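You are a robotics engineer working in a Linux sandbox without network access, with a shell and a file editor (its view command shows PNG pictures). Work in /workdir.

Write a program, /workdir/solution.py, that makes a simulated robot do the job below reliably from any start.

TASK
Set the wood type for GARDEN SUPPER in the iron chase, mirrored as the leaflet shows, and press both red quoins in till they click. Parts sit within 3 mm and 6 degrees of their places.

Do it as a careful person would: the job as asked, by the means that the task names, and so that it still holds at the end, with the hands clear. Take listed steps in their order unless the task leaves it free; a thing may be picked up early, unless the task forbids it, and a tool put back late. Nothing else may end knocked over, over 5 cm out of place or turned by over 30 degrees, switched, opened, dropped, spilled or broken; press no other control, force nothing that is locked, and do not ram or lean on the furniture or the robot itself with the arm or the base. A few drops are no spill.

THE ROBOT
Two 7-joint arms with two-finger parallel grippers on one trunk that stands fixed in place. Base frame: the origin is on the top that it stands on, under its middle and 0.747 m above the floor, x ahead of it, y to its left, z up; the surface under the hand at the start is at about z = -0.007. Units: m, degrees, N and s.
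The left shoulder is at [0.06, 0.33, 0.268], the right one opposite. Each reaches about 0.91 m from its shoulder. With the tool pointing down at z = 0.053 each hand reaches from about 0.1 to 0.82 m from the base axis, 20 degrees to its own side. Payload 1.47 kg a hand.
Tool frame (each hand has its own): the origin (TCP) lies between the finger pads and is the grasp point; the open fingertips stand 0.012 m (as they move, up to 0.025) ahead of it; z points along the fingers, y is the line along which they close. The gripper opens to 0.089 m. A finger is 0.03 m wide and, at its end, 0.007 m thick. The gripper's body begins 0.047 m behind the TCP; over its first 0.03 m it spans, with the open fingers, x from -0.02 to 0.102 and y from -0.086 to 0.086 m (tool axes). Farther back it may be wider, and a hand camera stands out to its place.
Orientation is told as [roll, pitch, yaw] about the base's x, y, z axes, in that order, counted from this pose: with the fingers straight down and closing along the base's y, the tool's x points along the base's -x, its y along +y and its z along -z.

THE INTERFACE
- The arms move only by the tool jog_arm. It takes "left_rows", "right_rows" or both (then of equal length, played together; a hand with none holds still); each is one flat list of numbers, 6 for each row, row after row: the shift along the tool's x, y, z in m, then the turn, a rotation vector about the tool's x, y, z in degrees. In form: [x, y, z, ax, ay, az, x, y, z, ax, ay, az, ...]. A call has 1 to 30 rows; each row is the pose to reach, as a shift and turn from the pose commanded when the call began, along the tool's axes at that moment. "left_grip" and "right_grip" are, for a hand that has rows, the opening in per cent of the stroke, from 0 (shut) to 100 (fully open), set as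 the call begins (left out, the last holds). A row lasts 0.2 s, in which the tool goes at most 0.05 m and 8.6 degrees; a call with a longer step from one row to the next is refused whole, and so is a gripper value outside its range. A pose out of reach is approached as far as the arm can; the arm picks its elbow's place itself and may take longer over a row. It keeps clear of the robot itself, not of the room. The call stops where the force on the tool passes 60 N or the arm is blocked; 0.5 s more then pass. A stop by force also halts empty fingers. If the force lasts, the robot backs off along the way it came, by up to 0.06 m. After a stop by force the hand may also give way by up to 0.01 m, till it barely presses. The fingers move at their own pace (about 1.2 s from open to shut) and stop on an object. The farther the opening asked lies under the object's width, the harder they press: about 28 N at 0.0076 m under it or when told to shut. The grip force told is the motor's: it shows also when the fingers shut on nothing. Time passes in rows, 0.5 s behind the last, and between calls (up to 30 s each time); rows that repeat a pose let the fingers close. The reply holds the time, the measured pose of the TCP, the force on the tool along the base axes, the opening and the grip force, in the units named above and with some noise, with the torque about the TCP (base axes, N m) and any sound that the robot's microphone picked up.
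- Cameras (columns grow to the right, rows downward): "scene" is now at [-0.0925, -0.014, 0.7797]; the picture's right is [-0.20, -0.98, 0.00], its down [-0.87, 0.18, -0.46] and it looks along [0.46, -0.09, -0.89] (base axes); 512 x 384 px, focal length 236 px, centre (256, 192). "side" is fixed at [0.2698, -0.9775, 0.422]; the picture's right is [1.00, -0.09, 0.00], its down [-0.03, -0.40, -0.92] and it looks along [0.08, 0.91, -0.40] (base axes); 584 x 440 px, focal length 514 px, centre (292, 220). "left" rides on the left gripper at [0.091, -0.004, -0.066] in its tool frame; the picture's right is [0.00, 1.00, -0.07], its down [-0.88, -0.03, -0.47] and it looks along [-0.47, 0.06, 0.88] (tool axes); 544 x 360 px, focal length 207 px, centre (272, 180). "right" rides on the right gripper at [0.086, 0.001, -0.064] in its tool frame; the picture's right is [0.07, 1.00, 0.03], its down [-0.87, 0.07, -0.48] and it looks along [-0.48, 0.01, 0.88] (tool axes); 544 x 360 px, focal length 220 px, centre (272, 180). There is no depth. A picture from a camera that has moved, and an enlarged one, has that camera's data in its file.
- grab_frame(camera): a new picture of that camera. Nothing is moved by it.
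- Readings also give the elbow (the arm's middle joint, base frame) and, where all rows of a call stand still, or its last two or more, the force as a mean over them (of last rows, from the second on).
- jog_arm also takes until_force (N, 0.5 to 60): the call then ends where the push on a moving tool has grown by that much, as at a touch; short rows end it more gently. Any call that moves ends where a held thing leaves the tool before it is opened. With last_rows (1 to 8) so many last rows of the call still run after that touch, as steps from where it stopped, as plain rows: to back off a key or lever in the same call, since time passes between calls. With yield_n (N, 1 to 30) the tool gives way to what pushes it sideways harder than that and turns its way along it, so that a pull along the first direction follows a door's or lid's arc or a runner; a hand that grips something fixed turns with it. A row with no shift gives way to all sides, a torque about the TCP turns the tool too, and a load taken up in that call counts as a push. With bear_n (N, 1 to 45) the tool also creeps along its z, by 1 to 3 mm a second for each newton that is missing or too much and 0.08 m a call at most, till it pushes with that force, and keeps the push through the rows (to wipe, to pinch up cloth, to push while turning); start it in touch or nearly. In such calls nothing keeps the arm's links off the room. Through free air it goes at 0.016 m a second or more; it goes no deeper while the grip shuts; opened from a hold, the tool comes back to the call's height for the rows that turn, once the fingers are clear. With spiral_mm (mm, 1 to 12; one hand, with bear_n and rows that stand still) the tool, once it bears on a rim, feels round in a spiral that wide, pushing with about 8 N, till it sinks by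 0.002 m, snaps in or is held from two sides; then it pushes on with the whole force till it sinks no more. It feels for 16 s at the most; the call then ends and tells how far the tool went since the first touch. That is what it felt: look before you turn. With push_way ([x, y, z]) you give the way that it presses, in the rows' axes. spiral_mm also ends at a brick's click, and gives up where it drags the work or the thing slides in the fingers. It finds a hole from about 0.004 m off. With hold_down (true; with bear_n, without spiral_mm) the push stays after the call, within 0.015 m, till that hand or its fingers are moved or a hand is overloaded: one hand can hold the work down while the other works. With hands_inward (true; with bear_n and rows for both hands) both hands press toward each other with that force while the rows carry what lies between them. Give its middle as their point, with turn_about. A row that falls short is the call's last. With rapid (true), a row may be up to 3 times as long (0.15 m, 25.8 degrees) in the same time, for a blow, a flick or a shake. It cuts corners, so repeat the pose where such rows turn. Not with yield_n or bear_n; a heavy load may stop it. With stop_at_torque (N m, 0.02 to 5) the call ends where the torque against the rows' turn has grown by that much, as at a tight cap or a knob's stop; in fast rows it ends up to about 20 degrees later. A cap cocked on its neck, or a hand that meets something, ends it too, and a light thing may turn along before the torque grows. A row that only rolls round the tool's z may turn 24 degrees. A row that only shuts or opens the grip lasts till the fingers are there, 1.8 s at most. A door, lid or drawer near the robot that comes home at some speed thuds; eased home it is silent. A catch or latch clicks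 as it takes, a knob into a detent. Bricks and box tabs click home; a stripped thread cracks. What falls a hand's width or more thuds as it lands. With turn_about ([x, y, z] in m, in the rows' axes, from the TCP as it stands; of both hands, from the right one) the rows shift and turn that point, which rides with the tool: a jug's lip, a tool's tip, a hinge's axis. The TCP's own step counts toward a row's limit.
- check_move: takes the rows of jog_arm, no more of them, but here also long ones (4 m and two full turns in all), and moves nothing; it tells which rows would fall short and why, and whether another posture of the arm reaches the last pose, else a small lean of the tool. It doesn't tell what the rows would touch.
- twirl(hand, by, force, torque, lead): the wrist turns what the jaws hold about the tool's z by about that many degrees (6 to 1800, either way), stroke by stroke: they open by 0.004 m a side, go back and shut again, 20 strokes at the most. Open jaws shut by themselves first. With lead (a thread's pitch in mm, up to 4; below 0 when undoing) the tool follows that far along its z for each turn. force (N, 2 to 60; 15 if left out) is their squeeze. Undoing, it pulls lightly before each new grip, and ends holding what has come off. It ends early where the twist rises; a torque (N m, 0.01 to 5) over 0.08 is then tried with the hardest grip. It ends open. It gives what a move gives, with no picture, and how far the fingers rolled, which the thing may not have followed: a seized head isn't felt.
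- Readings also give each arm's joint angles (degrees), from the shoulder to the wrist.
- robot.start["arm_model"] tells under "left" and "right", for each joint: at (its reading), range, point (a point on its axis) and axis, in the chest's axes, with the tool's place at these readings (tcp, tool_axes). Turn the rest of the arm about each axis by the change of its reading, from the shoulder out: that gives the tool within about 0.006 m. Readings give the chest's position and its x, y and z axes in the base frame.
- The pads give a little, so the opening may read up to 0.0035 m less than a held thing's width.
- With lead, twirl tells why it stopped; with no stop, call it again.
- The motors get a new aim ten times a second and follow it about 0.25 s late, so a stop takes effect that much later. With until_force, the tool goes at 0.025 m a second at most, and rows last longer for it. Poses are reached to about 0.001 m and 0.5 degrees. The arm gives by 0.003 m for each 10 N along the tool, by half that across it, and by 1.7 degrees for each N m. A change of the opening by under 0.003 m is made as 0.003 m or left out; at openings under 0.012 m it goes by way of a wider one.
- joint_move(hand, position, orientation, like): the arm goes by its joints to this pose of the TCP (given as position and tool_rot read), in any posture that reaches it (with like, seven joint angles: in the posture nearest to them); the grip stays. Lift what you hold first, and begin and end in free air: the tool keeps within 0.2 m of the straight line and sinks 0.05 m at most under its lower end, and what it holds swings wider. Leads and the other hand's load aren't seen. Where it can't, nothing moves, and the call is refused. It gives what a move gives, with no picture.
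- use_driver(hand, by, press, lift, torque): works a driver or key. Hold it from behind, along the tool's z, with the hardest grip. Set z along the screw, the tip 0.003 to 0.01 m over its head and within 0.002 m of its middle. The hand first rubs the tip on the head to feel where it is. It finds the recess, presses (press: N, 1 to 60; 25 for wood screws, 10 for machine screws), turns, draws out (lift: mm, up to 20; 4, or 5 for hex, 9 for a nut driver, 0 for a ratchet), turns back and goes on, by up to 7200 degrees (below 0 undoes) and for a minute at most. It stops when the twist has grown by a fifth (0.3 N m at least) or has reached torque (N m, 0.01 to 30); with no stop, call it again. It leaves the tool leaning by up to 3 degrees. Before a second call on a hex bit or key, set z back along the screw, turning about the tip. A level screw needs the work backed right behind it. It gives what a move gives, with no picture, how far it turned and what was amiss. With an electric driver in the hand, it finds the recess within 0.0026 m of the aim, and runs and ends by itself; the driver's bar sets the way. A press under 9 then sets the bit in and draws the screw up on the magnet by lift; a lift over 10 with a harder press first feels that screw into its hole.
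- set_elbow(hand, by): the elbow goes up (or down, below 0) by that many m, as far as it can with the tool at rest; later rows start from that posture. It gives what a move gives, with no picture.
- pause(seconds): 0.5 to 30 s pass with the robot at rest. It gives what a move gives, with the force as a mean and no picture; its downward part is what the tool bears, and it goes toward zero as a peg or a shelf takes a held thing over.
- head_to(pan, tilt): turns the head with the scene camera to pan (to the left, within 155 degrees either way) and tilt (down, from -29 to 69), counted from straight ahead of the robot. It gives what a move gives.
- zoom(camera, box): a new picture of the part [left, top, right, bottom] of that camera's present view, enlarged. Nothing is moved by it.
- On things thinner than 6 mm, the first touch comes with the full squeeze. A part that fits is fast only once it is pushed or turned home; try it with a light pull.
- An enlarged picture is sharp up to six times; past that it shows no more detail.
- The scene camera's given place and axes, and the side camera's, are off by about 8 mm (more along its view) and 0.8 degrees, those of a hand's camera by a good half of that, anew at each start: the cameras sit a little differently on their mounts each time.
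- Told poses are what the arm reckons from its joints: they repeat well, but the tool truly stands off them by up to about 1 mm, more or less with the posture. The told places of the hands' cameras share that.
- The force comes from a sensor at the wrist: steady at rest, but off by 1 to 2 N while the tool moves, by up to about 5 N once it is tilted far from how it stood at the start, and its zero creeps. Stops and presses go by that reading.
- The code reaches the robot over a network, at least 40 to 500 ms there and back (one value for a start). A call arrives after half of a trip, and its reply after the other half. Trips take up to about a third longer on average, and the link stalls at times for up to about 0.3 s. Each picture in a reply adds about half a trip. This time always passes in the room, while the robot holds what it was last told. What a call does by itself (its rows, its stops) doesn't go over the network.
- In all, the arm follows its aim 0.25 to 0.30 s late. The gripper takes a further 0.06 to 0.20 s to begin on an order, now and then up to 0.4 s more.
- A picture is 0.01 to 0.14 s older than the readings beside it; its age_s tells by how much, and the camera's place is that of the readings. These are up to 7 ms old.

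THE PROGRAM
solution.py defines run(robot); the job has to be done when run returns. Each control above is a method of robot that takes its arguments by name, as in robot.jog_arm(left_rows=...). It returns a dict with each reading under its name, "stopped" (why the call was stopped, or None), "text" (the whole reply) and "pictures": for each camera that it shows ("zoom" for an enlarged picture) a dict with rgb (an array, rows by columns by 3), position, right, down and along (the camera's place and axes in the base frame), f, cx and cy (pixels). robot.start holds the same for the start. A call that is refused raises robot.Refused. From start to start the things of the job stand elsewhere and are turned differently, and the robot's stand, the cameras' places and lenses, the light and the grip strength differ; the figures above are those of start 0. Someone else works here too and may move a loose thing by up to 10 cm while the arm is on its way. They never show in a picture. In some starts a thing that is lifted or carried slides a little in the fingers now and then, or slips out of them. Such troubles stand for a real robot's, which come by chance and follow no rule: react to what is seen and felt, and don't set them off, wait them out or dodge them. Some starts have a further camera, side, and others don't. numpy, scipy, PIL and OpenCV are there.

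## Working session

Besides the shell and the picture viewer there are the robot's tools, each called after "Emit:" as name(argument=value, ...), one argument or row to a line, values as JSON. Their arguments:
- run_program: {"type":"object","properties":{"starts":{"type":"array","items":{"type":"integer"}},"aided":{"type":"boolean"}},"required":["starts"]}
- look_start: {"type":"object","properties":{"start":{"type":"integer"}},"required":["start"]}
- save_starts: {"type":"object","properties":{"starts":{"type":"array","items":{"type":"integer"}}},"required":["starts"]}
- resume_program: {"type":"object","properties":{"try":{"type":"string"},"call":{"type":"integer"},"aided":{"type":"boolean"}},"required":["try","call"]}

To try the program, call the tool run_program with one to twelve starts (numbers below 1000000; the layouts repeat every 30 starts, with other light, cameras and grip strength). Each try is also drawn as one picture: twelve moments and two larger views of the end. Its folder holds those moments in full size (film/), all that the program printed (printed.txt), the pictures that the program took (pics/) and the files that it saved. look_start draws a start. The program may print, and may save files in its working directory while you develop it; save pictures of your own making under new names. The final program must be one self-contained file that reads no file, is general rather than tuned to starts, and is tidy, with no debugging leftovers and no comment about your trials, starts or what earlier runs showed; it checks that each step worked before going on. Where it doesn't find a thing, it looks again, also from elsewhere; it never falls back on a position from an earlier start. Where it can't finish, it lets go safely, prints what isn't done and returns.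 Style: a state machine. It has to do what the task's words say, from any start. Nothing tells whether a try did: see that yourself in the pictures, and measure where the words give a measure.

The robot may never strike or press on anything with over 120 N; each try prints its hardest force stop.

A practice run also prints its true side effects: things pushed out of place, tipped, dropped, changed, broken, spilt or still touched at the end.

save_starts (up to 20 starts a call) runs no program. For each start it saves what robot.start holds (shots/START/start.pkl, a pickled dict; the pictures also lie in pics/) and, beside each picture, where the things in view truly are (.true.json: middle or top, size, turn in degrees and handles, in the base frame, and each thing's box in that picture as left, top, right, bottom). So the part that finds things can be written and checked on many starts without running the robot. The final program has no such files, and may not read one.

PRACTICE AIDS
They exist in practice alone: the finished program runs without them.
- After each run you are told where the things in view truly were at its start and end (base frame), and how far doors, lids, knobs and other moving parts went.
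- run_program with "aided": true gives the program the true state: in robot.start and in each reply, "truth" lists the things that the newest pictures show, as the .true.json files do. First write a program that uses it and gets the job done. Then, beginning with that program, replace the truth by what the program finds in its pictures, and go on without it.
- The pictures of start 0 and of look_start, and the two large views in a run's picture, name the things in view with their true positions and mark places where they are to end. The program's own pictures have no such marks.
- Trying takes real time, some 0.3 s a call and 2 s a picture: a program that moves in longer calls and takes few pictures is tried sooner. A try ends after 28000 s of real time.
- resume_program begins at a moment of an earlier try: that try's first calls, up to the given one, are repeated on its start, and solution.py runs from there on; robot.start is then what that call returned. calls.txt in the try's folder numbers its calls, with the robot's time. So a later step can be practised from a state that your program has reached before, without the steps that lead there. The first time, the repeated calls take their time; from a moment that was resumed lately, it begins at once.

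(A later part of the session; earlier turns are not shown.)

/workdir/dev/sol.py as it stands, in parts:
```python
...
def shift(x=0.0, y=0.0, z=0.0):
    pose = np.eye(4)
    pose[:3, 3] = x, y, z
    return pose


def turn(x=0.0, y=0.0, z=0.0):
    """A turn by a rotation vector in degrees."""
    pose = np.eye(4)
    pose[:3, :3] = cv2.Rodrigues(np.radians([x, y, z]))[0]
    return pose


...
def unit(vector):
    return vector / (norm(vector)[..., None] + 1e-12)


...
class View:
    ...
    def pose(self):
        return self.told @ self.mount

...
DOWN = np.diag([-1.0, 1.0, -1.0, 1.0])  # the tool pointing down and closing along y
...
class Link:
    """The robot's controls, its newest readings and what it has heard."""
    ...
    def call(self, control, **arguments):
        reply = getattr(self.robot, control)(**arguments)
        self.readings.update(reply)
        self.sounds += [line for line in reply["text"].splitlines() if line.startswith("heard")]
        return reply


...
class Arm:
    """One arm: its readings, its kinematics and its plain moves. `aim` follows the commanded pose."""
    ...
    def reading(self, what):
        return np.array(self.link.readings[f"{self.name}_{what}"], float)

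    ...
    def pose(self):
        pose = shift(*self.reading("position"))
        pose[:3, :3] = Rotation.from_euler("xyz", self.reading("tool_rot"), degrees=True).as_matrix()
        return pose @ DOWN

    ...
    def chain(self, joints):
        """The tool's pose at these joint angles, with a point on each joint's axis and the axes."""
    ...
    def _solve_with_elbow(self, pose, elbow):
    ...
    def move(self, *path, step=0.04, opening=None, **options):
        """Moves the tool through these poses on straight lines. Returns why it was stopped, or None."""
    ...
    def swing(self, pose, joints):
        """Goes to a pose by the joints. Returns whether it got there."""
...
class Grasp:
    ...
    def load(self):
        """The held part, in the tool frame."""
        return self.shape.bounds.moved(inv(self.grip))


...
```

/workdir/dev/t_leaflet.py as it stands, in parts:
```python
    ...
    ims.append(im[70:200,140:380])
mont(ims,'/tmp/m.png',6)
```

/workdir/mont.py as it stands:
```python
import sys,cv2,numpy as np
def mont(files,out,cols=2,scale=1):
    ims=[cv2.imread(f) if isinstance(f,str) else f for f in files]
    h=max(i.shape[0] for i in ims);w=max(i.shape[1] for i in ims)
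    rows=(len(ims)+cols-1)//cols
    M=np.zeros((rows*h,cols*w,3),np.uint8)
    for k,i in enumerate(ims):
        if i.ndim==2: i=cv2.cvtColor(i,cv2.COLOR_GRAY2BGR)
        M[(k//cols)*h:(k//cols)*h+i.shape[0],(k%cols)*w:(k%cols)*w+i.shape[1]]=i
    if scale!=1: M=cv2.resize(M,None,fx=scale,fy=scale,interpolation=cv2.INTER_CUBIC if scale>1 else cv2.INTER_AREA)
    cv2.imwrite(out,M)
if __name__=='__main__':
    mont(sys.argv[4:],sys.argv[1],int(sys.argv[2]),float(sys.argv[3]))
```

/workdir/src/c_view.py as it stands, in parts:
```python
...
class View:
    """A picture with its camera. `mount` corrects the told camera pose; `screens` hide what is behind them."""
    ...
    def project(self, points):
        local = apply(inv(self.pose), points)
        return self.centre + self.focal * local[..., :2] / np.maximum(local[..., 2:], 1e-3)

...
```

```bash
cd /workdir && cat src/c_view.py
```

```text
# ---------------------------------------------------------------- pictures and edge fitting

def redness(rgb):
    return (rgb[..., 0] - rgb[..., 1:].max(axis=-1)) / (rgb[..., 0] + 10)


def woodness(rgb, shade_proof=0.55):
    """High on bare wood and low on a glyph, also in shade and glare."""
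    return np.log(rgb[..., 0] + 6) - shade_proof * np.log(rgb[..., 2] + 6)


class View:
    """A picture with its camera. `mount` corrects the told camera pose; `screens` hide what is behind them."""

    def __init__(self, picture, mount=None, screens=()):
        axes = np.stack([picture["right"], picture["down"], picture["along"]], axis=1)
        self.told = shift(*picture["position"])
        self.told[:3, :3] = Rotation.from_matrix(axes).as_matrix()
        self.mount = np.eye(4) if mount is None else mount
        self.screens = list(screens)
        self.focal = picture["f"]
        self.centre = np.array([picture["cx"], picture["cy"]]) - 0.5
        self.rgb = cv2.GaussianBlur(np.asarray(picture["rgb"], np.float32), (0, 0), 0.8)
        self.size = np.array(self.rgb.shape[1::-1])

    @property
    def pose(self):
        return self.told @ self.mount

    @property
    def eye(self):
        return self.pose[:3, 3]

    def project(self, points):
        local = apply(inv(self.pose), points)
        return self.centre + self.focal * local[..., :2] / np.maximum(local[..., 2:], 1e-3)

    def on_level(self, pixels, z):
        """Where the rays of these pixels meet the level z."""
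        flat = (np.asarray(pixels, float) - self.centre) / self.focal
        rays = np.concatenate([flat, np.ones_like(flat[..., :1])], axis=-1) @ self.pose[:3, :3].T
        return self.eye + rays * (z - self.eye[2]) / np.minimum(rays[..., 2:], -0.05)

    def pixel_size(self, point):
        return apply(inv(self.pose), point)[2] / self.focal

    def frames(self, points, margin=3):
        pixels = self.project(points)
        return ((pixels >= margin) & (pixels <= self.size - 1 - margin)).all(axis=-1)

    def shows(self, points, screens=()):
        seen = self.frames(points)
        for box in itertools.chain(self.screens, screens):
            seen &= ~box.hides(points, self.eye)
        return seen

    def sample(self, pixels):
        return cv2.remap(self.rgb, pixels.astype(np.float32), None, cv2.INTER_LINEAR,
                         borderMode=cv2.BORDER_REPLICATE)

    def colours(self, points):
        return self.sample(self.project(points)[None])[0]

    def flatten(self, plane, columns, rows, step):
        """The picture laid out on the x-y plane of a pose: x along the columns, y along the rows."""
        x, y = np.meshgrid(np.arange(columns) - (columns - 1) / 2, np.arange(rows) - (rows - 1) / 2)
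        return self.sample(self.project(apply(plane, np.stack([x, y, 0 * x], axis=-1) * step)))


class Edges:
    """The picture's edges that lie nearest to the outline of a shape, searched within `reach` pixels."""

    def __init__(self, view, shape, pose, reach, screens=()):
        points, tangents, tones, lines = shape.outline(apply(inv(pose), view.eye), reach > 4)
        seen = view.shows(apply(pose, points), screens)
        self.share_seen = seen.mean()
        self.points, self.tones, self.lines = points[seen], tones[seen], lines[seen]
        pixels = view.project(apply(pose, self.points))
        along = unit(view.project(apply(pose, self.points + tangents[seen] * 1e-4)) - pixels)
        self.normals = along[:, ::-1] * [1, -1]
        self.offsets, self.found = np.zeros(len(pixels)), np.zeros(len(pixels), bool)
        if len(pixels):
            self._search(view, pixels, along, reach)
        self.pixels = pixels + self.normals * self.offsets[:, None]

    def _search(self, view, pixels, along, reach):
        steps = np.arange(-np.ceil(2 * reach) - 2, np.ceil(2 * reach) + 3) / 2
        across = pixels[:, None] + steps[None, :, None] * self.normals[:, None]
        profile = np.mean([view.sample(across + k * along[:, None]) for k in (-1.5, 0, 1.5)], axis=0)
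        profile = np.dstack([profile, -60 * woodness(profile, 0.8), -60 * woodness(profile, 0.4), 100 * redness(profile)])
        slope = profile[:, 2:] - profile[:, :-2]
        pooled, count = slope.copy(), np.ones(len(slope))
        for k in (-2, -1, 1, 2):
            same = np.roll(self.lines, k) == self.lines
            pooled += np.roll(slope, k, axis=0) * same[:, None, None]
            count += same
        strength = np.choose(self.tones[:, None], [norm(pooled[..., :3]), *np.moveaxis(pooled[..., 3:], -1, 0)])
        strength = strength / count[:, None]
        before, here, after = strength[:, :-2], strength[:, 1:-1], strength[:, 2:]
        merit = ((here >= before) & (here > after)) * here * np.exp(-(steps[2:-2] / reach) ** 2 * 1.5)
        best = np.arange(len(merit)), merit.argmax(axis=1)
        bend = before[best] - 2 * here[best] + after[best] - 1e-6
        self.offsets = steps[2:-2][best[1]] + np.clip((before[best] - after[best]) / bend, -1, 1) / 4
        self.found = (merit[best] > 0) & (here[best] > 1.0 + 2.0 / np.sqrt(count))

    def hits(self, within=0.9):
        return self.found & (abs(self.offsets) < within)


def fit_edges(views, shape, pose, reach, loose, screens=()):
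    """Moves a shape onto the edges in the views, from up to `reach` metres off.

    `loose` tells how far each unknown may be off: x, y, z (mm) and turns about them (degrees), then,
    if given, the size (per cent) and the camera's mount (mm, degrees), which is set in the views.
    Returns the pose, which includes any change of size, and the share of the outline found there.
    """
    spread = np.zeros(13)
    spread[:len(loose)] = loose
    spread *= [MM] * 3 + [np.pi / 180] * 3 + [0.01] + [MM] * 3 + [np.pi / 180] * 3
    gone = np.zeros(13)
    for part in (1, 1, 0.7, 0.5, 0.3, 0.15, 0, 0):
        reaches = [max(2.0, part * reach / view.pixel_size(pose[:3, 3])) for view in views]
        edges = [Edges(view, shape, pose, r, screens) for view, r in zip(views, reaches)]
        for _ in range(3):
            matrix, pull = np.eye(13), -gone
            for view, edge, r in zip(views, edges, reaches):
                slopes, misses = _edge_equations(view, edge, pose)
                slopes = slopes * spread
                weights = edge.found / (1 + (misses / (0.25 * r)) ** 2) / (0.5 * r) ** 2
                matrix = matrix + slopes.T @ (slopes * weights[:, None])
                pull = pull - slopes.T @ (misses * weights)
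            step = np.linalg.solve(matrix, pull)
            gone = gone + step
            step = step * spread
            grow = np.diag([1 + step[6]] * 3 + [1])
            pose = placed(turn(*np.degrees(step[3:6])) @ pose @ grow, pose[:3, 3] + step[:3])
            for view in views:
                view.mount = view.mount @ shift(*step[7:10]) @ turn(*np.degrees(step[10:]))
    hits = np.concatenate([Edges(view, shape, pose, 2.5, screens).hits() for view in views])
    return pose, hits.sum() / max(len(hits), 30)


def _edge_equations(view, edge, pose):
    camera = view.pose
    points = apply(pose, edge.points)
    local = apply(inv(camera), points)
    misses = ((view.project(points) - edge.pixels) * edge.normals).sum(axis=1)
    depth = -(edge.normals * local[:, :2]).sum(axis=1, keepdims=True) / local[:, 2:]
    by_local = np.hstack([edge.normals, depth]) * view.focal / local[:, 2:]
    by_point = by_local @ camera[:3, :3].T
    arms = points - pose[:3, 3]
    return np.hstack([by_point, np.cross(arms, by_point), (arms * by_point).sum(axis=1, keepdims=True),
                      -by_local, -np.cross(local, by_local)]), misses


def outline_match(views, shape, pose, screens=()):
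    """The share of a shape's edges that the pictures show; a short edge counts as much as a long one."""
    shares = []
    for view in views:
        edges = Edges(view, shape, pose, 2.5, screens)
        hits = edges.hits(max(1.0, 0.35 * MM / view.pixel_size(pose[:3, 3])))
        shares += [hits[edges.lines == line].mean() for line in set(edges.lines) if (edges.lines == line).sum() > 2]
    return sum(shares) / max(len(shares), 4 * len(views))


def edge_maps(view, point, slack):
    """How clearly each pixel lies within `slack` of an edge, for 12 directions; and the maps' scale."""
    shrink = min(1.0, view.pixel_size(point) / (0.5 * MM))
    dy, dx = np.gradient(np.log(cv2.resize(view.rgb, None, fx=shrink, fy=shrink, interpolation=cv2.INTER_AREA) + 12),
                         axis=(0, 1))
    x, y = np.meshgrid(np.arange(-4, 5), np.arange(-4, 5))
    maps = []
    for angle in np.arange(12) * np.pi / 12:
        cos, sin = np.cos(angle), np.sin(angle)
        line = np.exp(-(x * cos + y * sin) ** 2 - (x * x + y * y) / 16)
        maps.append(norm(cv2.filter2D(dx * cos + dy * sin, -1, line / line.sum())))
    maps = np.array(maps, np.float32)
    maps = np.maximum(maps - np.roll(maps, 6, axis=0), 0) / (maps + 0.03)
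    spread = np.ones((2 * int(slack * shrink / view.pixel_size(point)) + 1,) * 2)
    return np.array([(one + cv2.dilate(one, spread)) / 2 for one in maps]), shrink


def sweep(views, boxes, offsets, slack):
    """Slides boxes by the offsets. Returns, for each box and offset, how well the rim of its z face lies on edges."""
    scores = np.zeros((len(boxes), len(offsets)))
    for view in views:
        maps, shrink = edge_maps(view, boxes[0].pose[:3, 3], slack)
        maps = np.pad(maps, ((0, 0), (1, 1), (1, 1)))
        moves = (offsets @ view.pose[:3, :3]).T.astype(np.float32)
        for score, box in zip(scores, boxes):
            rim = [line_points(a, b, np.sqrt(norm(b - a) * 0.6 * MM)) for a, b in rectangle((0, 0), box.half[:2], box.half[2])]
            points, ways = join_lines(rim)[:2]
            along = view.project(apply(box.pose, points + ways * MM)) - view.project(apply(box.pose, points))
            directions = np.round(np.arctan2(along[:, :1], -along[:, 1:]) * 12 / np.pi).astype(int) % 12
            local = apply(inv(view.pose) @ box.pose, points).T.astype(np.float32)[:, :, None] + moves[:, None]
            columns, rows = (np.clip((local[k] / local[2] * view.focal + float(view.centre[k]) + 0.5) * shrink + 1,
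                                     0, maps.shape[2 - k] - 1).astype(int) for k in (0, 1))
            score += maps[directions, rows, columns].mean(axis=0) / len(views)
    return scores


def best_places(scores, offsets, count, spacing):
    """The best (box number, offset) pairs of a sweep that lie that far from each other."""
    best, places = scores.max(axis=0), []
    while len(places) < count and best.max() > 0:
        at = best.argmax()
        places.append((scores[:, at].argmax(), offsets[at]))
        best = best * (norm(offsets - offsets[at]) > spacing)
    return places


def split_size(pose):
    """A pose that includes a change of size, as a rigid pose and that factor."""
    factor = norm(pose[:3, 0])
    return pose @ np.diag([1 / factor] * 3 + [1]), factor


def red_patches(view, z, smallest, largest):
    """Red patches of about that area, as (pose with x along the patch, length, width) on the level z."""
    red = cv2.GaussianBlur(redness(view.rgb), (0, 0), 1.0)
    patches = []
    for level in (0.65, 0.55, 0.45, 0.35, 0.25):
        for contour in cv2.findContours((red > level).astype(np.uint8), cv2.RETR_LIST, cv2.CHAIN_APPROX_NONE)[0]:
            if len(contour) < 16 or cv2.contourArea(contour, True) > 0:
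                continue
            points = (view.on_level(contour[:, 0], z)[:, :2] / MM).astype(np.float32)
            middle, sides, angle = cv2.minAreaRect(points)
            area = cv2.contourArea(cv2.convexHull(points)) * MM ** 2
            pose = shift(middle[0] * MM, middle[1] * MM, z) @ turn(z=angle + 90 * (sides[1] > sides[0]))
            if smallest < area < largest and all(apart(pose, p[0]) > 2 * MM for p in patches):
                patches.append((pose, max(sides) * MM, min(sides) * MM))
    return patches


# ---------------------------------------------------------------- finding the chase and the leaflet

def find_chase(view, shape, z, contents=()):
    """The chase's pose from its two red seats and its walls, or None."""
    seats = [p for p, length, _ in red_patches(view, z, 2e-4, 14e-4) if 0.03 < length < 0.065]
    best, best_share = None, 0.55
    for one, other in itertools.permutations(seats, 2):
        way = other[:3, 3] - one[:3, 3]
        if not 0.055 < norm(way) < 0.085 or min(abs(unit(way) @ p[:3, 0]) for p in (one, other)) < 0.96:
            continue
        middle = (one[:3, 3] + other[:3, 3]) / 2
        for factor in (2 * SEAT[0] * shape.scale / norm(way), 1.0):
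            guess = shift(*view.eye + (middle - view.eye) * factor) @ turn(z=np.degrees(np.arctan2(way[1], way[0])))
            guess = guess @ shift(y=-SEAT[1] * shape.scale)
            pose, _ = fit_edges([view], shape, guess, 12 * MM, (30, 30, 30, 0.2, 0.2, 5))
            screens = [box.moved(pose) for box in contents]
            pose, share = fit_edges([view], shape, pose, 2 * MM, (10, 10, 10, 1, 1, 2), screens)
            if share > best_share:
                best, best_share = pose, share
        if best_share > 0.85:
            break
    return best


def calibrate(views, shape, z):
    """Works out the mount of the camera that took these views of the chase.

    Returns the chase's pose, its size against the shape's, the share of its edges found and the mount; or None.
    """
    sightings = [(view, find_chase(view, shape, z)) for view in views]
    sightings = [(view, pose) for view, pose in sightings if pose is not None]
    if len(sightings) < 4:
        return None
    corners = shape.bounds.corners()
    first = sightings[0][1]

    def unpack(x):
        return shift(*x[:3] * MM) @ first @ turn(z=x[3]), 1 + x[4] / 100, shift(*x[5:8] * MM) @ turn(*x[8:])

    def misses(x):
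        pose, factor, mount = unpack(x)
        seen = [apply(view.told @ mount, apply(inv(view.pose) @ p, corners) * factor) for view, p in sightings]
        return np.r_[np.ravel(seen - apply(levelled(pose), corners * factor)) / MM, x[5:8] / 10, x[8:]]

    pose, factor, mount = unpack(least_squares(misses, np.zeros(11), loss="soft_l1").x)
    views = [view for view, _ in sightings]
    for view in views:
        view.mount = mount
    pose = levelled(pose) @ np.diag([factor] * 3 + [1])
    pose, share = fit_edges(views, shape, pose, 1.5 * MM, (5, 5, 5, 0, 0, 2, 2, 3, 3, 3, 0.3, 0.3, 0.3))
    return *split_size(pose), share, views[0].mount


def find_leaflet(view, chase, table):
    """The room that the leaflet takes up behind the chase, as a box; or None."""
    shape = LeafletShape()
    poses = [shift(*chase[:2, 3], table) @ turn(z=yaw) @ turn(y=LEAFLET_LEAN - 90) @ np.diag([size] * 3 + [1])
             for yaw in range(-16, 17, 2) for size in np.arange(0.85, 1.16, 0.05)]
    offsets = grid(np.arange(0.12, 0.36, 0.005), np.arange(-0.15, 0.15, 0.005), [0])
    scores = sweep([view], [Box(pose @ shift(shape.half[0]), shape.half) for pose in poses], offsets, 5 * MM)
    fits = [fit_edges([view], shape, shift(*offset) @ poses[number], 12 * MM, (10, 10, 0, 0, 3, 2, 3))
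            for number, offset in best_places(scores, offsets, 4, 0.015)]
    pose, share = max(fits, key=lambda fit: fit[1], default=(None, 0))
    if share < 0.4:
        return None
    pose, size = split_size(pose @ shape.bounds.pose)
    return Box(pose, shape.bounds.half * size)
```

```bash
cd /workdir && cat src/d_find.py
```

```text
# ---------------------------------------------------------------- finding the parts

class Part:
    """A part as it was seen. `faced` tells that its top face was seen, so the pose is known in full."""

    def __init__(self, shape, pose, score, faced=True):
        self.shape, self.kind, self.pose, self.score, self.faced = shape, shape.kind, pose, score, faced

    @property
    def box(self):
        return self.shape.bounds.moved(self.pose)

    @property
    def upright(self):
        return self.faced and self.pose[2, 2] > 0.8

    @property
    def credible(self):
        return self.score > 0.7

    def coincides(self, other):
        """Whether both are sightings of one thing."""
        return any(a.box.distance([*b.pose[:2, 3], a.pose[2, 3]]) < 1 * MM for a, b in ((self, other), (other, self)))


def distinct(parts):
    kept = []
    for part in sorted(parts, key=lambda p: -p.score):
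        if not any(part.coincides(other) for other in kept):
            kept.append(part)
    return kept


def level_map(view, z, step):
    """The view laid out on the level z: the picture, where it is valid, and each pixel's place."""
    corners = view.on_level(np.array([(0, 0), (0, 1), (1, 0), (1, 1)]) * (view.size - 1), z)
    corners = np.clip(corners, *(view.on_level(view.size / 2, z) + [[-0.3], [0.3]]))
    low, high = corners.min(axis=0), corners.max(axis=0)
    x, y = np.meshgrid(np.arange(low[0], high[0], step), np.arange(low[1], high[1], step))
    places = np.dstack([x, y, np.full_like(x, z)])
    return view.sample(view.project(places)), view.shows(places.reshape(-1, 3)).reshape(x.shape), places


def peaks(values, width, least, most):
    """Row and column of the highest local maxima."""
    rows, columns = np.nonzero((values == ndimage.maximum_filter(values, width)) & (values > least))
    return sorted(zip(rows, columns), key=lambda at: -values[at])[:most]


TEMPLATE_STEP = 1.25 * MM


@lru_cache(maxsize=None)
def glyph_templates(slope):
    """Every glyph at every turn as seen along y with that slope, in groups of one window size."""
    groups = []
    for width, kinds in ((32, [kind for kind in GLYPHS if kind != "leaf"]), (48, ["leaf"])):
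        ticks = (np.arange(2 * width) - width + 0.5) * TEMPLATE_STEP / 2
        grid = np.dstack(np.meshgrid(ticks, ticks))
        labels, patterns, masks = [], [], []
        for kind in kinds:
            shape = part_shape(kind, 1.0)
            for angle in range(0, 180, 5) if shape.reversible else range(0, 360, 10):
                axes = turn(z=angle)[:2, :2]
                ink, wood = (cv2.resize(cv2.GaussianBlur(m.astype(np.float32), (0, 0), 1.0), (width, width),
                                        interpolation=cv2.INTER_AREA).ravel()
                             for m in shape.face_seen(grid @ axes, np.array([0, slope]) @ axes))
                mask = (ink + wood > 0.75).astype(np.float32)
                labels.append((kind, angle))
                patterns.append(unit((wood - wood @ mask / mask.sum()) * mask))
                masks.append(mask)
        groups.append((width, labels, np.array(patterns), np.array(masks)))
    return groups


def glyph_guesses(view, point, normal, scale):
    """Template matches on the plane through a point, as (correlation, kind, pose of the glyph's top)."""
    sight = point - view.eye
    if unit(sight) @ normal > -0.35:
        return []
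    away = unit(sight - normal * (sight @ normal) + np.cross(normal, (1e-6, 2e-6, 3e-6)))
    plane = shift(*point)
    plane[:3, :3] = np.stack([np.cross(away, normal), away, normal], axis=1)
    step, guesses = TEMPLATE_STEP * scale, []
    for width, labels, patterns, masks in glyph_templates(min(2, round(-2 * (sight @ away) / (sight @ normal)) / 2)):
        slack = width // 3
        side = width + 2 * slack
        patch = woodness(view.flatten(plane, 2 * side, 2 * side, step / 2))
        patch = cv2.resize(patch - patch.mean(), (side, side), interpolation=cv2.INTER_AREA)
        windows = np.lib.stride_tricks.sliding_window_view(patch, (width, width)).reshape(-1, width * width)
        area = masks.sum(axis=1)
        scatter = windows ** 2 @ masks.T - (windows @ masks.T) ** 2 / area
        match = windows @ patterns.T / np.sqrt(np.maximum(scatter, 0) + 0.03 ** 2 * area)
        for i in np.argsort(-match.max(axis=0))[:6]:
            row, column = np.array(divmod(match[:, i].argmax(), 2 * slack + 1)) - slack
            kind, angle = labels[i]
            guesses.append((match[:, i].max(), kind, plane @ shift(column * step, row * step) @ turn(z=angle)))
    return guesses


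def glyph_match(view, shape, pose, screens=()):
    """Correlation of the picture with the face of a block at that pose."""
    eye = apply(inv(pose), view.eye)
    x, y = np.meshgrid(*(np.arange(-h, h, 0.5 * MM) for h in shape.half[:2]))
    points = np.stack([x.ravel(), y.ravel(), np.full(x.size, shape.half[2] + shape.relief)], axis=1)
    ink, wood = shape.face_seen(points, (points - eye)[:, :2] / (eye - points)[:, 2:])
    points = apply(pose, points)
    used = (ink | wood) & view.shows(points, screens)
    if eye[2] < 0 or used.mean() < 0.5:
        return 0.0
    seen, expected = woodness(view.colours(points[used])), wood[used] * 1.0
    return np.mean((seen - seen.mean()) * expected) / (np.hypot(seen.std(), 0.03) * expected.std() + 1e-9)


def fit_part(views, shape, pose, reach, loose, screens=()):
    """The part, moved onto the edges in the views and scored."""
    pose, share = fit_edges(views, shape, pose, reach, loose, screens)
    if shape.relief:
        return Part(shape, pose, 0.7 * max(glyph_match(view, shape, pose, screens) for view in views) + 0.3 * share)
    return Part(shape, pose, outline_match(views, shape, pose, screens))


def best_of(parts, least=-1.0):
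    return max((part for part in parts if part is not None and part.score > least), key=lambda p: p.score, default=None)


def body_colours(views, shape, pose):
    points = apply(pose, grid((-0.85, -0.4, 0, 0.4, 0.85), (-0.6, 0.6), (-0.6, 0.6)) * shape.half)
    return np.concatenate([view.colours(points) for view in views])


def identify_block(view, point, normals, scale):
    """The block whose glyph lies near that point and faces about one of these ways, or None."""
    guesses = glyph_guesses(view, point, normals[0], scale)
    if max((guess[0] for guess in guesses), default=0) < 0.45:
        return None
    for normal in normals[1:]:
        guesses += glyph_guesses(view, point, normal, scale)
    guesses.sort(key=lambda guess: -guess[0])
    tried, found = [], []
    for match, kind, top in guesses:
        if match < max(0.6, guesses[0][0] - 0.12) or len(tried) == 4:
            break
        shape = part_shape(kind, scale)
        if any(kind == k and (shape.reversible or top[:3, 0] @ t[:3, 0] > 0.7) for k, t in tried):
            continue
        tried.append((kind, top))
        found.append(fit_part([view], shape, top @ shift(z=-shape.half[2] - shape.relief), 2 * MM, (5, 5, 4, 6, 6, 8)))
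    return best_of(found, 0.68)


def confirm_block(views, view, block):
    """A block that was found in one of the views, fitted to them all; None if they disagree."""
    shape, ray = block.shape, unit(block.pose[:3, 3] - view.eye)
    others = [other for other in views if other is not view]
    top = shift(z=shape.half[2] + shape.relief)
    square = resting_frames(block.pose)[0]
    fits = []
    for guess in (block.pose, levelled(block.pose @ top @ square) @ inv(top @ square)):
        guess = max((shift(*ray * d * MM) @ guess for d in sorted(np.arange(-15, 16, 1.5), key=abs)),
                    key=lambda pose: sum(glyph_match(other, shape, pose) for other in others))
        fits.append(fit_part(views, shape, guess, 2.5 * MM, (6, 6, 6, 12, 12, 12)))
    return best_of(fits, 0.72)


def find_blocks(view, ground, scale):
    """Blocks that stand with the glyph up, level or leaning."""
    picture, valid, places = level_map(view, ground + 3 * MM + 23.3 * MM * scale, 1.0 * MM)
    wood = cv2.GaussianBlur(woodness(picture), (0, 0), 0.9)
    dy, dx = np.gradient(wood) * ndimage.binary_erosion(valid, iterations=3)
    weight = 1 / (dx * dx + dy * dy + 0.06 ** 2)
    xx, xy, yy = (cv2.GaussianBlur(product * weight, (0, 0), 8) for product in (dx * dx, dx * dy, dy * dy))
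    busy = (xx + yy) / 2 - np.hypot((xx - yy) / 2, xy)
    normals = unit(np.array([(0, 0, 1), (0.28, 0, 1), (-0.28, 0, 1), (0, 0.28, 1), (0, -0.28, 1)]))
    blocks = []
    for at in peaks(busy * valid, 13, 0.025, 24):
        if all(block.box.distance(places[at] - (0, 0, 8 * MM)) > 0 for block in blocks):
            block = identify_block(view, places[at], normals, scale)
            blocks += [block] * (block is not None)
    return blocks


def strip_guesses(view, ground, scale):
    """Poses of dark bars of a strip's size, best first."""
    step = 1.0 * MM
    half = part_shape("strip", scale).half
    top = ground + 4 * MM + 2 * half[2]
    picture, valid, places = level_map(view, top, step)
    shade = cv2.GaussianBlur(np.log(picture[..., 1] + picture[..., 2] + 10), (0, 0), 1.0)
    slopes = np.dstack(np.gradient(shade)[::-1]) * ndimage.binary_erosion(valid, iterations=3)[..., None]
    side = int(np.hypot(*valid.shape))
    middle = (np.array(valid.shape[::-1]) - 1) / 2
    origin = places[0, 0] + (*middle * step, 0)
    length, width = round(2 * half[0] / step), 2 * half[1] / step
    rows, guesses = np.arange(side), []
    for angle in np.arange(0, 180, 2.5):
        plane = shift(*origin) @ turn(z=angle)
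        warp = np.c_[plane[:2, :2], middle - plane[:2, :2] @ [side / 2, side / 2]]
        along, across = (np.tanh(cv2.warpAffine((slopes @ plane[:2, k]).astype(np.float32), warp, (side, side),
                                                flags=cv2.WARP_INVERSE_MAP | cv2.INTER_LINEAR) / 0.07) for k in (0, 1))
        runs = cv2.blur(across * (1 - 0.7 * abs(along)), (length // 3, 1))
        rises, falls = (cv2.dilate(sign * runs, np.ones((3, 1))) for sign in (1, -1))
        eye = apply(inv(plane), view.eye) / step
        flank = (eye[1] + side / 2 - rows) * 2 * half[2] / (view.eye[2] - ground)
        upper, lower = (np.clip(np.round(rows + sign * (width / 2 + np.maximum(sign * flank, 0))), 0, side - 1).astype(int)
                        for sign in (1, -1))
        bar = np.minimum(rises[upper], falls[lower])
        thirds = [np.roll(bar, k * (length // 3), axis=1) for k in (-1, 0, 1)]
        score = (np.min(thirds, axis=0) + np.mean(thirds, axis=0)) / 2
        if score.max() > 0.25:
            for row, column in peaks(score, 25, 0.25, 4):
                place = shift((column - side / 2) * step, (row - side / 2) * step, -half[2])
                guesses.append(Part(part_shape("strip", scale), plane @ place, score[row, column]))
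    return [guess.pose for guess in distinct(guesses)[:8]]


def fit_strip(views, shape, guess, ground):
    """The strip that lies along a guess, or beside it, as the guess may be its shadow; or None."""
    stereo = len(views) > 1
    guess = placed(levelled(guess), (*guess[:2, 3], ground + shape.half[2]))
    turns = [turn(z=yaw) @ turn(y=pitch) for yaw in np.arange(-3.75, 4, 1.25) for pitch in ((-3, 0, 3) if stereo else [0])]
    offsets = grid(np.arange(-24, 25, 2), np.arange(-21, 22, 1.5), (0, 3, 6, 9) if stereo else [4]) * MM @ guess[:3, :3].T
    scores = sweep(views, [Box(guess @ one, shape.half) for one in turns], offsets, 1.0 * MM)
    loose = (3, 3, 3, 6, 6, 2) if stereo else (3, 3, 2, 1, 1, 2)
    strip = best_of(fit_part(views, shape, shift(*offset) @ guess @ turns[number], 1.5 * MM, loose)
                    for number, offset in best_places(scores, offsets, 6 if stereo else 3, 4 * MM))
    if strip is None or strip.score < 0.5 or np.median(woodness(body_colours(views, shape, strip.pose), 1.0)) < 0.15:
        return None
    if stereo:
        rolled = fit_part(views, shape, shift(z=MM) @ strip.pose @ turn(x=90), 1.5 * MM, loose)
        return rolled if rolled.score > strip.score + 0.1 else strip
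    return strip


def stripe_seen(view, shape, pose):
    """Whether the top face of a quoin at that pose shows and bears the stripe."""
    if unit(apply(inv(pose), view.eye) - (0, 0, shape.half[2]))[2] < 0.2:
        return False
    x = np.linspace(-0.8, 0.8, 15) * STRIPE_HALF[0] * shape.scale
    lanes = [np.median(redness(view.colours(apply(pose, np.c_[x, 0 * x + y * MM, 0 * x + shape.half[2]]))))
             for y in range(-7, 8)]
    return min(lanes[4:11]) < min(max(lanes[:4]), max(lanes[11:])) * 0.5


def find_quoins(views, ground, scale):
    """Quoins on any face."""
    shape, quoins = part_shape("quoin", scale), []
    rests = [turn(z=angle) @ roll for angle in (0, -20, 20) for roll in (turn(), turn(x=90))]
    for patch, length, _ in red_patches(views[0], ground + 12 * MM, 3e-4, 32e-4):
        if not 0.04 < length < 0.09 or any(quoin.box.distance(patch[:3, 3]) < 0 for quoin in quoins):
            continue
        fits = [fit_edges(views, Silhouette(shape), patch @ rest, 6 * MM, (6, 6, 5, 6, 6, 10)) for rest in rests]
        pose, share = max(fits, key=lambda fit: fit[1])
        colours = body_colours(views, shape, pose)
        orange = np.median(colours[:, 1] - colours[:, 2]) > 0.12 * np.median(colours[:, 0])
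        if share < 0.5 or orange or np.percentile(redness(colours), 70) < 0.45:
            continue
        faces = [pose @ turn(x=angle) for angle in (0, 90, 180, 270)]
        faced = best_of(fit_part(views, shape, face, 2.5 * MM, (4, 4, 4, 8, 8, 5))
                        for face in faces if any(stripe_seen(view, shape, face) for view in views))
        quoins.append(faced or Part(shape, pose, share, faced=False))
    return quoins


def find_tumbled(views, shapes, middle, radius, grounds, known):
    """A block of one of these shapes that lies near a point with its glyph to the side or down, or None."""
    rests = [(shape, turn(z=yaw) @ roll) for shape in shapes for yaw in range(0, 180, 9)
             for roll in (turn(x=90), turn(y=90), turn(x=180))]
    rests = [(shape, shift(*middle[:2], -apply(rest, shape.bounds.corners())[:, 2].min()) @ rest) for shape, rest in rests]
    offsets = grid(*[np.arange(-radius, radius, 2.5 * MM)] * 2, grounds)
    spots = offsets + (*middle[:2], 12 * MM)
    wooden = np.mean([woodness(view.colours(spots), 1.0) > 0.35 for view in views], axis=0) > 0.6
    offsets = offsets[np.all([wooden] + [box.distance(spots) > 5 * MM for box in known], axis=0)]
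    if not len(offsets):
        return None
    scores = sweep(views, [Box(pose, shape.half).reframed(resting_frames(pose)[0]) for shape, pose in rests],
                   offsets, 1.5 * MM)
    plain = []
    for number, offset in best_places(scores, offsets, 8, 5 * MM):
        shape, pose = rests[number]
        pose, _ = fit_edges(views, Silhouette(shape), shift(*offset) @ pose, 3 * MM, (4, 4, 3, 5, 5, 8))
        plain.append(Part(shape, pose, outline_match(views, Silhouette(shape), pose), faced=False))
    block = best_of(plain, 0.45)
    if block is None:
        return None
    faced = []
    for view, face in itertools.product(views, np.vstack([np.eye(3), -np.eye(3)])):
        middle = apply(block.box.pose, face * block.box.half)
        seen = identify_block(view, middle, [block.pose[:3, :3] @ face], block.shape.scale)
        faced.append(seen and confirm_block(views, view, seen))
    return best_of(faced) or block


def find_parts(views, ground, scale, strips=()):
    """The parts in one view, or in several views of one place. `strips` are poses where to expect one."""
    parts = []
    for view in views:
        for block in find_blocks(view, ground, scale):
            if len(views) == 1:
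                parts.append(block)
            elif not any(part and part.kind == block.kind and part.coincides(block) for part in parts):
                parts.append(confirm_block(views, view, block))
    parts += find_quoins(views, ground, scale)
    for guess in (*strips, *(strip_guesses(views[0], ground, scale) if len(views) == 1 else ())):
        parts.append(fit_strip(views, part_shape("strip", scale), guess, ground))
    return distinct(part for part in parts if part)
```

```bash
cd /workdir && cat build.sh mk.sh && ls dev shots | head -80 && cat > dev/fake.py <<'EOF'
import pickle, sys, numpy as np
sys.path.insert(0, '/workdir/dev')
from sol import *
np.set_printoptions(precision=3, suppress=True, linewidth=200)
class Fake:
    class Refused(Exception): pass
    def __init__(s, n): s.start = pickle.load(open('/workdir/shots/%d/start.pkl' % n, 'rb'))
    def grab_frame(s, camera): return dict(s.start, text='')
def arms(n=0):
    link = Link(Fake(n)); return link, [Arm(link, k) for k in ('left', 'right')]
EOF
cat > /tmp/t.py <<'EOF'
import sys; sys.path.insert(0,'/workdir/dev')
from fake import *
link,(L,R)=arms()
print(L.limits.T); print(L.points); print(L.axes)
for q in ([71.6,-59.1,-45,156.3,-38.1,75.6,96.3],[37.3,-73.3,-43.6,148.3,-42,96.9,26.1],[-120.8,-64.8,40,143.7,35.6,93.8,-98.5]):
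    t,p,a=L.chain(np.array(q)); print(t[:3,3], 'elbow',p[3],'wrist',p[5])
EOF
python3 /tmp/t.py
```

```text
cat src/[a-z]_*.py > dev/sol.py
sh build.sh; cat dev/sol.py dev/tail.py > solution.py; python3 -c "import solution"
dev:
cal.pkl
collect.py
explib.py
glyph_flat.pkl
glyphs.txt
meas.py
meas2.py
mkx.sh
mount0.pkl
sol.py
t_chase.py
t_dims.py
t_find.py
t_glyph.py
t_glyph2.py
t_leaflet.py
tail.py
x1.py
x2.py
x3.py
x4.py
x5.py
xhead.py

shots:
0
1
10
1000
11
12
13
14
15
16
17
18
19
2
20
21
22
23
24
25
26
27
28
29
3
30
31
32
4
5
5003
6
60
61
7
8
9
999990
[[-175. -116. -175.   -3. -175.  -95. -175.]
 [ 175.  118.  175.  181.  175.  178.  175.]]
[[ 0.06   0.33   0.268]
 [ 0.06   0.33   0.268]
 [ 0.14   0.288  0.547]
 [ 0.177  0.255  0.531]
 [ 0.441  0.025  0.499]
 [ 0.441  0.025  0.499]
 [ 0.498 -0.026  0.402]]
[[ 0.     0.    -1.   ]
 [ 0.464  0.886  0.   ]
 [-0.274  0.144 -0.951]
 [ 0.649  0.757 -0.073]
 [-0.708  0.636  0.308]
 [ 0.669  0.744  0.   ]
 [ 0.    -0.     1.   ]]
[0.308 0.239 0.187] elbow [0.021 0.562 0.45 ] wrist [0.262 0.307 0.432]
[0.275 0.461 0.24 ] elbow [-0.133  0.522  0.388] wrist [0.202 0.481 0.487]
[0.2   0.55  0.268] elbow [0.216 0.134 0.429] wrist [0.211 0.475 0.515]
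```

```bash
cd /workdir && cat > /tmp/t.py <<'EOF'
import sys; sys.path.insert(0,'/workdir/dev'); sys.path.insert(0,'/workdir')
from fake import *
from mont import mont
ims=[]
for n in range(30):
    s=Fake(n).start; v=View(s['pictures']['scene'])
    im=np.ascontiguousarray(s['pictures']['scene']['rgb'][:,:,::-1]).copy()
    for y in (-0.8,-0.6,0.6,0.8):
        p=v.project(np.array([[x,y,0] for x in np.linspace(-0.05,0.8,20)])).astype(np.int32); cv2.polylines(im,[p],False,(0,255,0) if abs(y)<.7 else (0,0,255),1)
    for x in (0.8,):
        p=v.project(np.array([[x,y,0] for y in np.linspace(-0.8,0.8,20)])).astype(np.int32); cv2.polylines(im,[p],False,(0,0,255),1)
    cv2.putText(im,str(n),(5,370),0,1,(255,255,255),2)
    ims.append(im)
rows=[np.hstack(ims[i:i+4]) for i in (0,4,8)]
cv2.imwrite('/tmp/m.png',np.vstack(rows))
EOF
python3 /tmp/t.py
```

```text
(no output)
```

View /tmp/m.png

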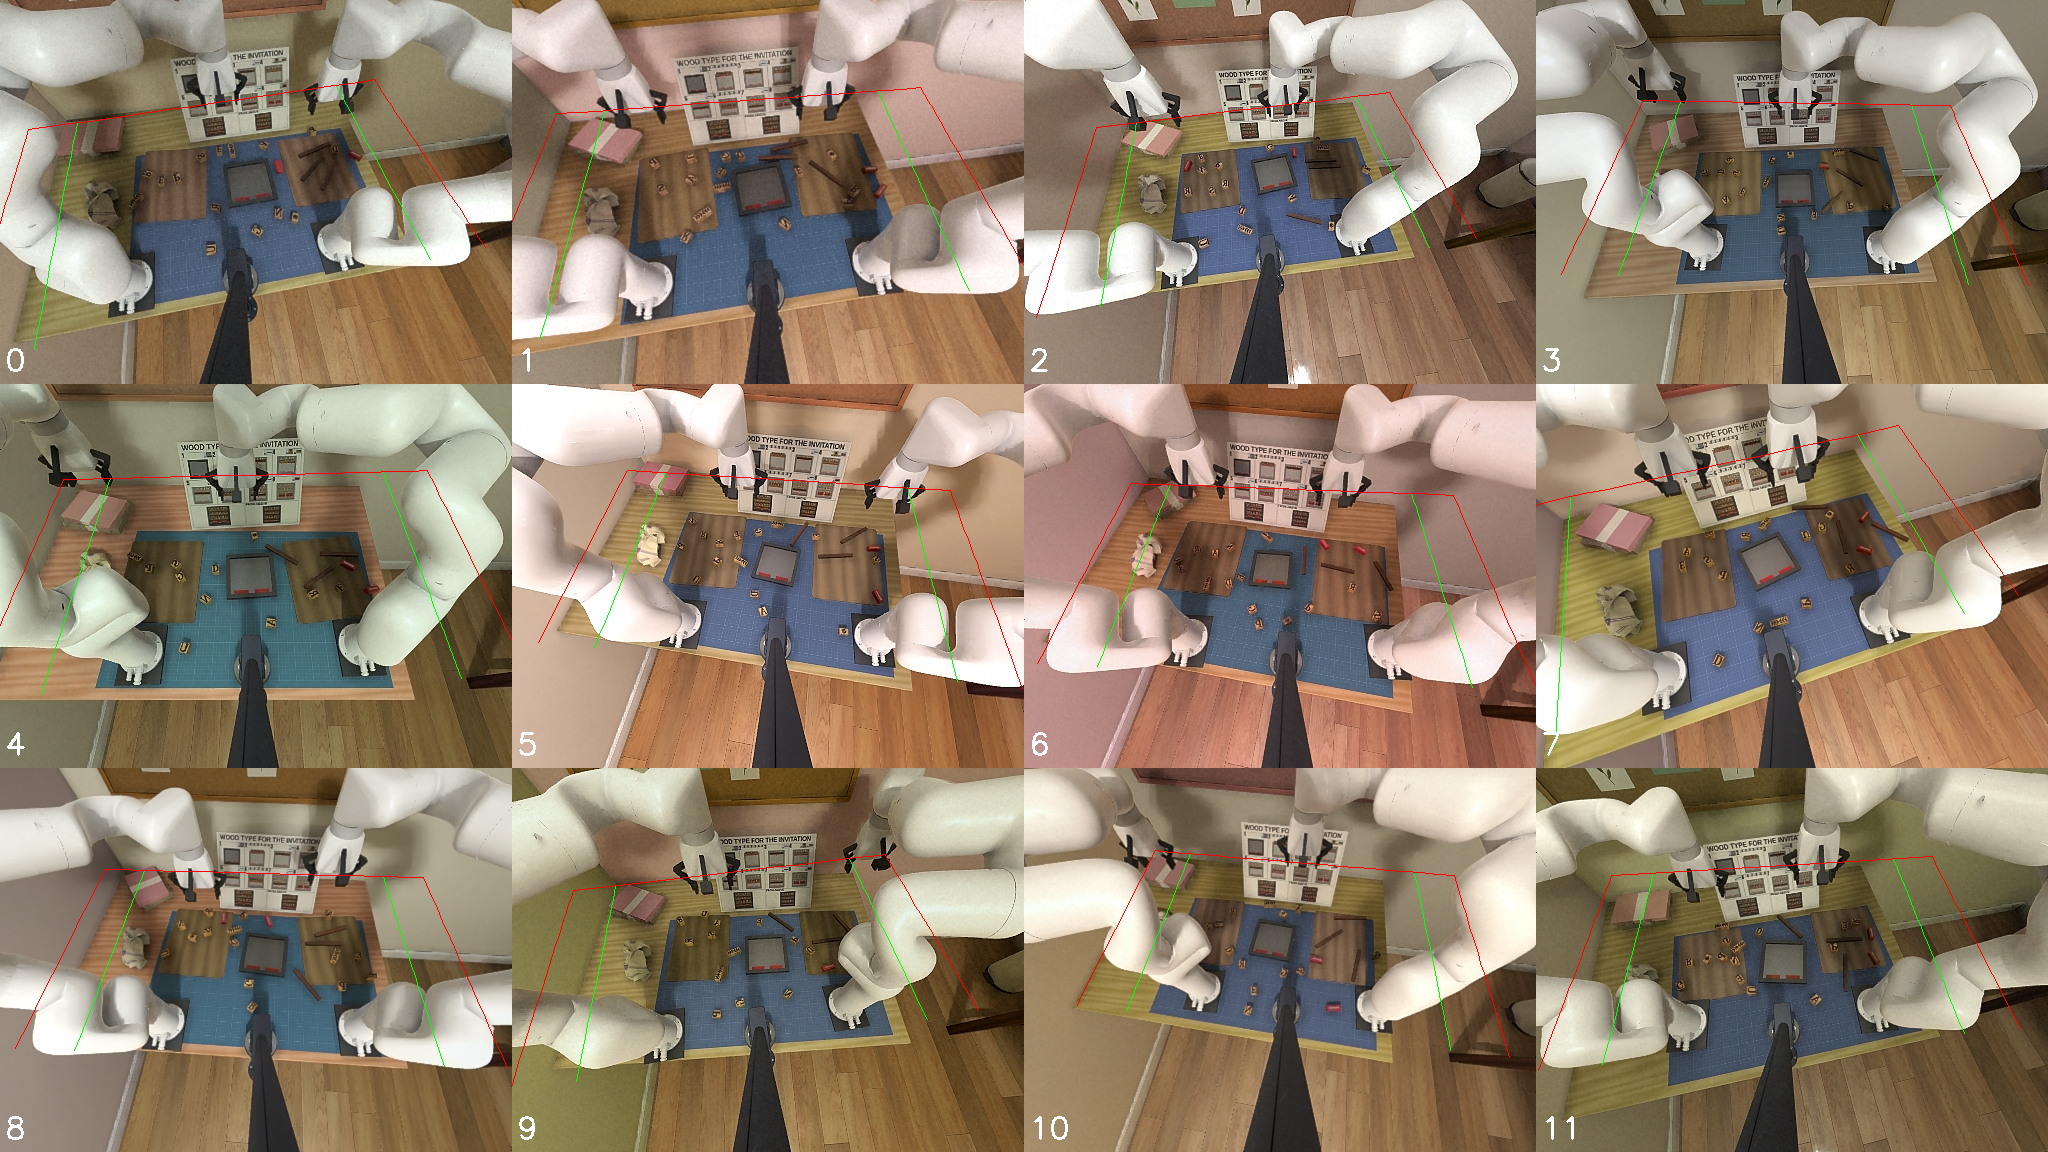

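```bash
cd /workdir && cat > dev/x6.py <<'EOF'

np.set_printoptions(precision=1, suppress=True, linewidth=200)
def swivel(arm, q=None):
    p = arm.chain(arm.joints if q is None else q)[1]
    ax = unit(p[5]-p[0]); e = p[3]-p[0]; e = unit(e-ax*(e@ax)); up = unit(np.array([0,0,1.])-ax*ax[2])
    return np.degrees(np.arctan2(np.cross(up,e)@ax, up@e))
def run(robot):
    link = Link(robot); L, R = [Arm(link, k) for k in ('left','right')]
    def S(tag, a=R): print('%-22s t%.1f' % (tag, link.readings['clock']), a.pose[:3,3]*1e3, 'q', a.joints, 'el', a.reading('elbow')*1e3, 'sw %.0f' % swivel(a), link.readings['stopped'] or '')
    def P(x,y,z,yaw=0): return shift(x,y,z) @ turn(z=yaw) @ DOWN
    def JM(p, a=R):
        q = a._solve_with_elbow(p, 0); r = a.swing(p, q); S('jm %s' % r, a); print('     like', q)
    S('start'); S('start', L)
    JM(P(.3,.36,.3,180), L)
    JM(P(.35,-.3,.15,90))
    for i in range(3): R.move(R.aim); S('still')
    R.move(*[R.aim]*20); S('still20')
    for i in range(2):
        R.move(shift(z=-.05) @ R.aim, step=.005); S('down')
        R.move(shift(z=.05) @ R.aim); S('up')
    R.move(P(.34,-.08,.12,90)); S('to chase')
    R.move(P(.34,-.08,.12,180)); S('turn')
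    R.move(P(.45,-.45,.12,180)); S('far')
    R.move(P(.2,-.12,.12,180)); S('near')
    for by in (0.05, 0.2, 0.2):
        try: r = link.call('set_elbow', hand='right', by=by); S('set_elbow'); print(r['text'][:200].replace('\n',' | '))
        except robot.Refused as e: print('refused', e)
    R.move(R.aim); S('still')
    R.move(shift(z=-.05) @ R.aim, step=.005); S('down')
    R.move(shift(z=.05) @ R.aim); S('up')
    R.move(P(.34,-.08,.12,180)); S('to chase')
    R.move(P(.45,-.45,.12,180)); S('far')
    R.move(P(.3,-.3,.12,180)); S('mid')
    JM(P(.2,-.12,.12,180))
    for i in range(2):
        R.move(shift(z=-.05) @ R.aim, step=.005); S('down')
        R.move(shift(z=.05) @ R.aim); S('up')
    R.move(shift(x=.12) @ R.aim); S('x+')
    R.move(shift(x=-.12) @ R.aim); S('x-')
    JM(P(.45,-.45,.12,100))
    JM(P(.34,0.05,.12,-100))
    print(link.readings['text'])
    R.move(shift(x=.05) @ R.aim, step=.001); S('slow x+')
    print(' '*3000)
EOF
sh build.sh; cat dev/sol.py dev/x6.py > solution.py
```

```text
(no output)
```

Emit:
run_program(
  starts=[1],
  aided=true,
)

```text
start 1: the program ran to its end; ended at 91 s after 36 calls; force stops 0; side effects: none; picture: runs/017_start1/film.png
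truly, at the start (base frame, m): iron chase middle [0.348, -0.013, 0.003], turned -84.0 degrees; letter g block middle [0.492, 0.105, 0.005], turned -162.0 degrees; letter a block middle [0.4, 0.225, 0.011], turned -30.0 degrees; letter r block middle [0.192, 0.233, 0.009], turned 63.0 degrees; letter d block middle [0.492, 0.05, 0.005], turned -68.0 degrees; letter e block middle [0.396, -0.154, 0.011], turned 104.0 degrees; letter n block middle [0.204, -0.081, 0.005], turned 131.0 degrees; spacing strip middle [0.384, -0.253, 0.005], turned 41.0 degrees; leaf block middle [0.363, 0.119, 0.005], turned 97.0 degrees; daisy block middle [0.455, -0.286, 0.011], turned -155.0 degrees; leaf block middle [0.263, 0.183, 0.011], turned -54.0 degrees; spacing strip middle [0.473, -0.089, 0.003], turned -95.0 degrees; letter s block middle [0.374, 0.327, 0.011], turned 116.0 degrees; letter u block middle [0.498, 0.233, 0.011], turned -160.0 degrees; letter p block middle [0.256, -0.296, 0.011], turned 176.0 degrees; letter p block middle [0.486, 0.368, 0.011], turned -49.0 degrees
truly, at the end (base frame, m): iron chase middle [0.348, -0.013, 0.003], turned -84.0 degrees; letter g block middle [0.492, 0.105, 0.005], turned -162.0 degrees; letter a block middle [0.4, 0.225, 0.011], turned -30.0 degrees; letter r block middle [0.192, 0.233, 0.009], turned 63.0 degrees; letter d block middle [0.492, 0.05, 0.005], turned -68.0 degrees; letter e block middle [0.396, -0.154, 0.011], turned 104.0 degrees; letter n block middle [0.168, 0.008, 0.005], turned 130.0 degrees; spacing strip middle [0.384, -0.253, 0.005], turned 41.0 degrees; leaf block middle [0.363, 0.119, 0.005], turned 97.0 degrees; daisy block middle [0.455, -0.286, 0.011], turned -155.0 degrees; leaf block middle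 [0.263, 0.183, 0.011], turned -54.0 degrees; spacing strip middle [0.473, -0.089, 0.003], turned -95.0 degrees; letter s block middle [0.374, 0.327, 0.011], turned 116.0 degrees; letter u block middle [0.498, 0.233, 0.011], turned -160.0 degrees; letter p block middle [0.256, -0.296, 0.011], turned 176.0 degrees; letter p block middle [0.486, 0.368, 0.011], turned -49.0 degrees
```

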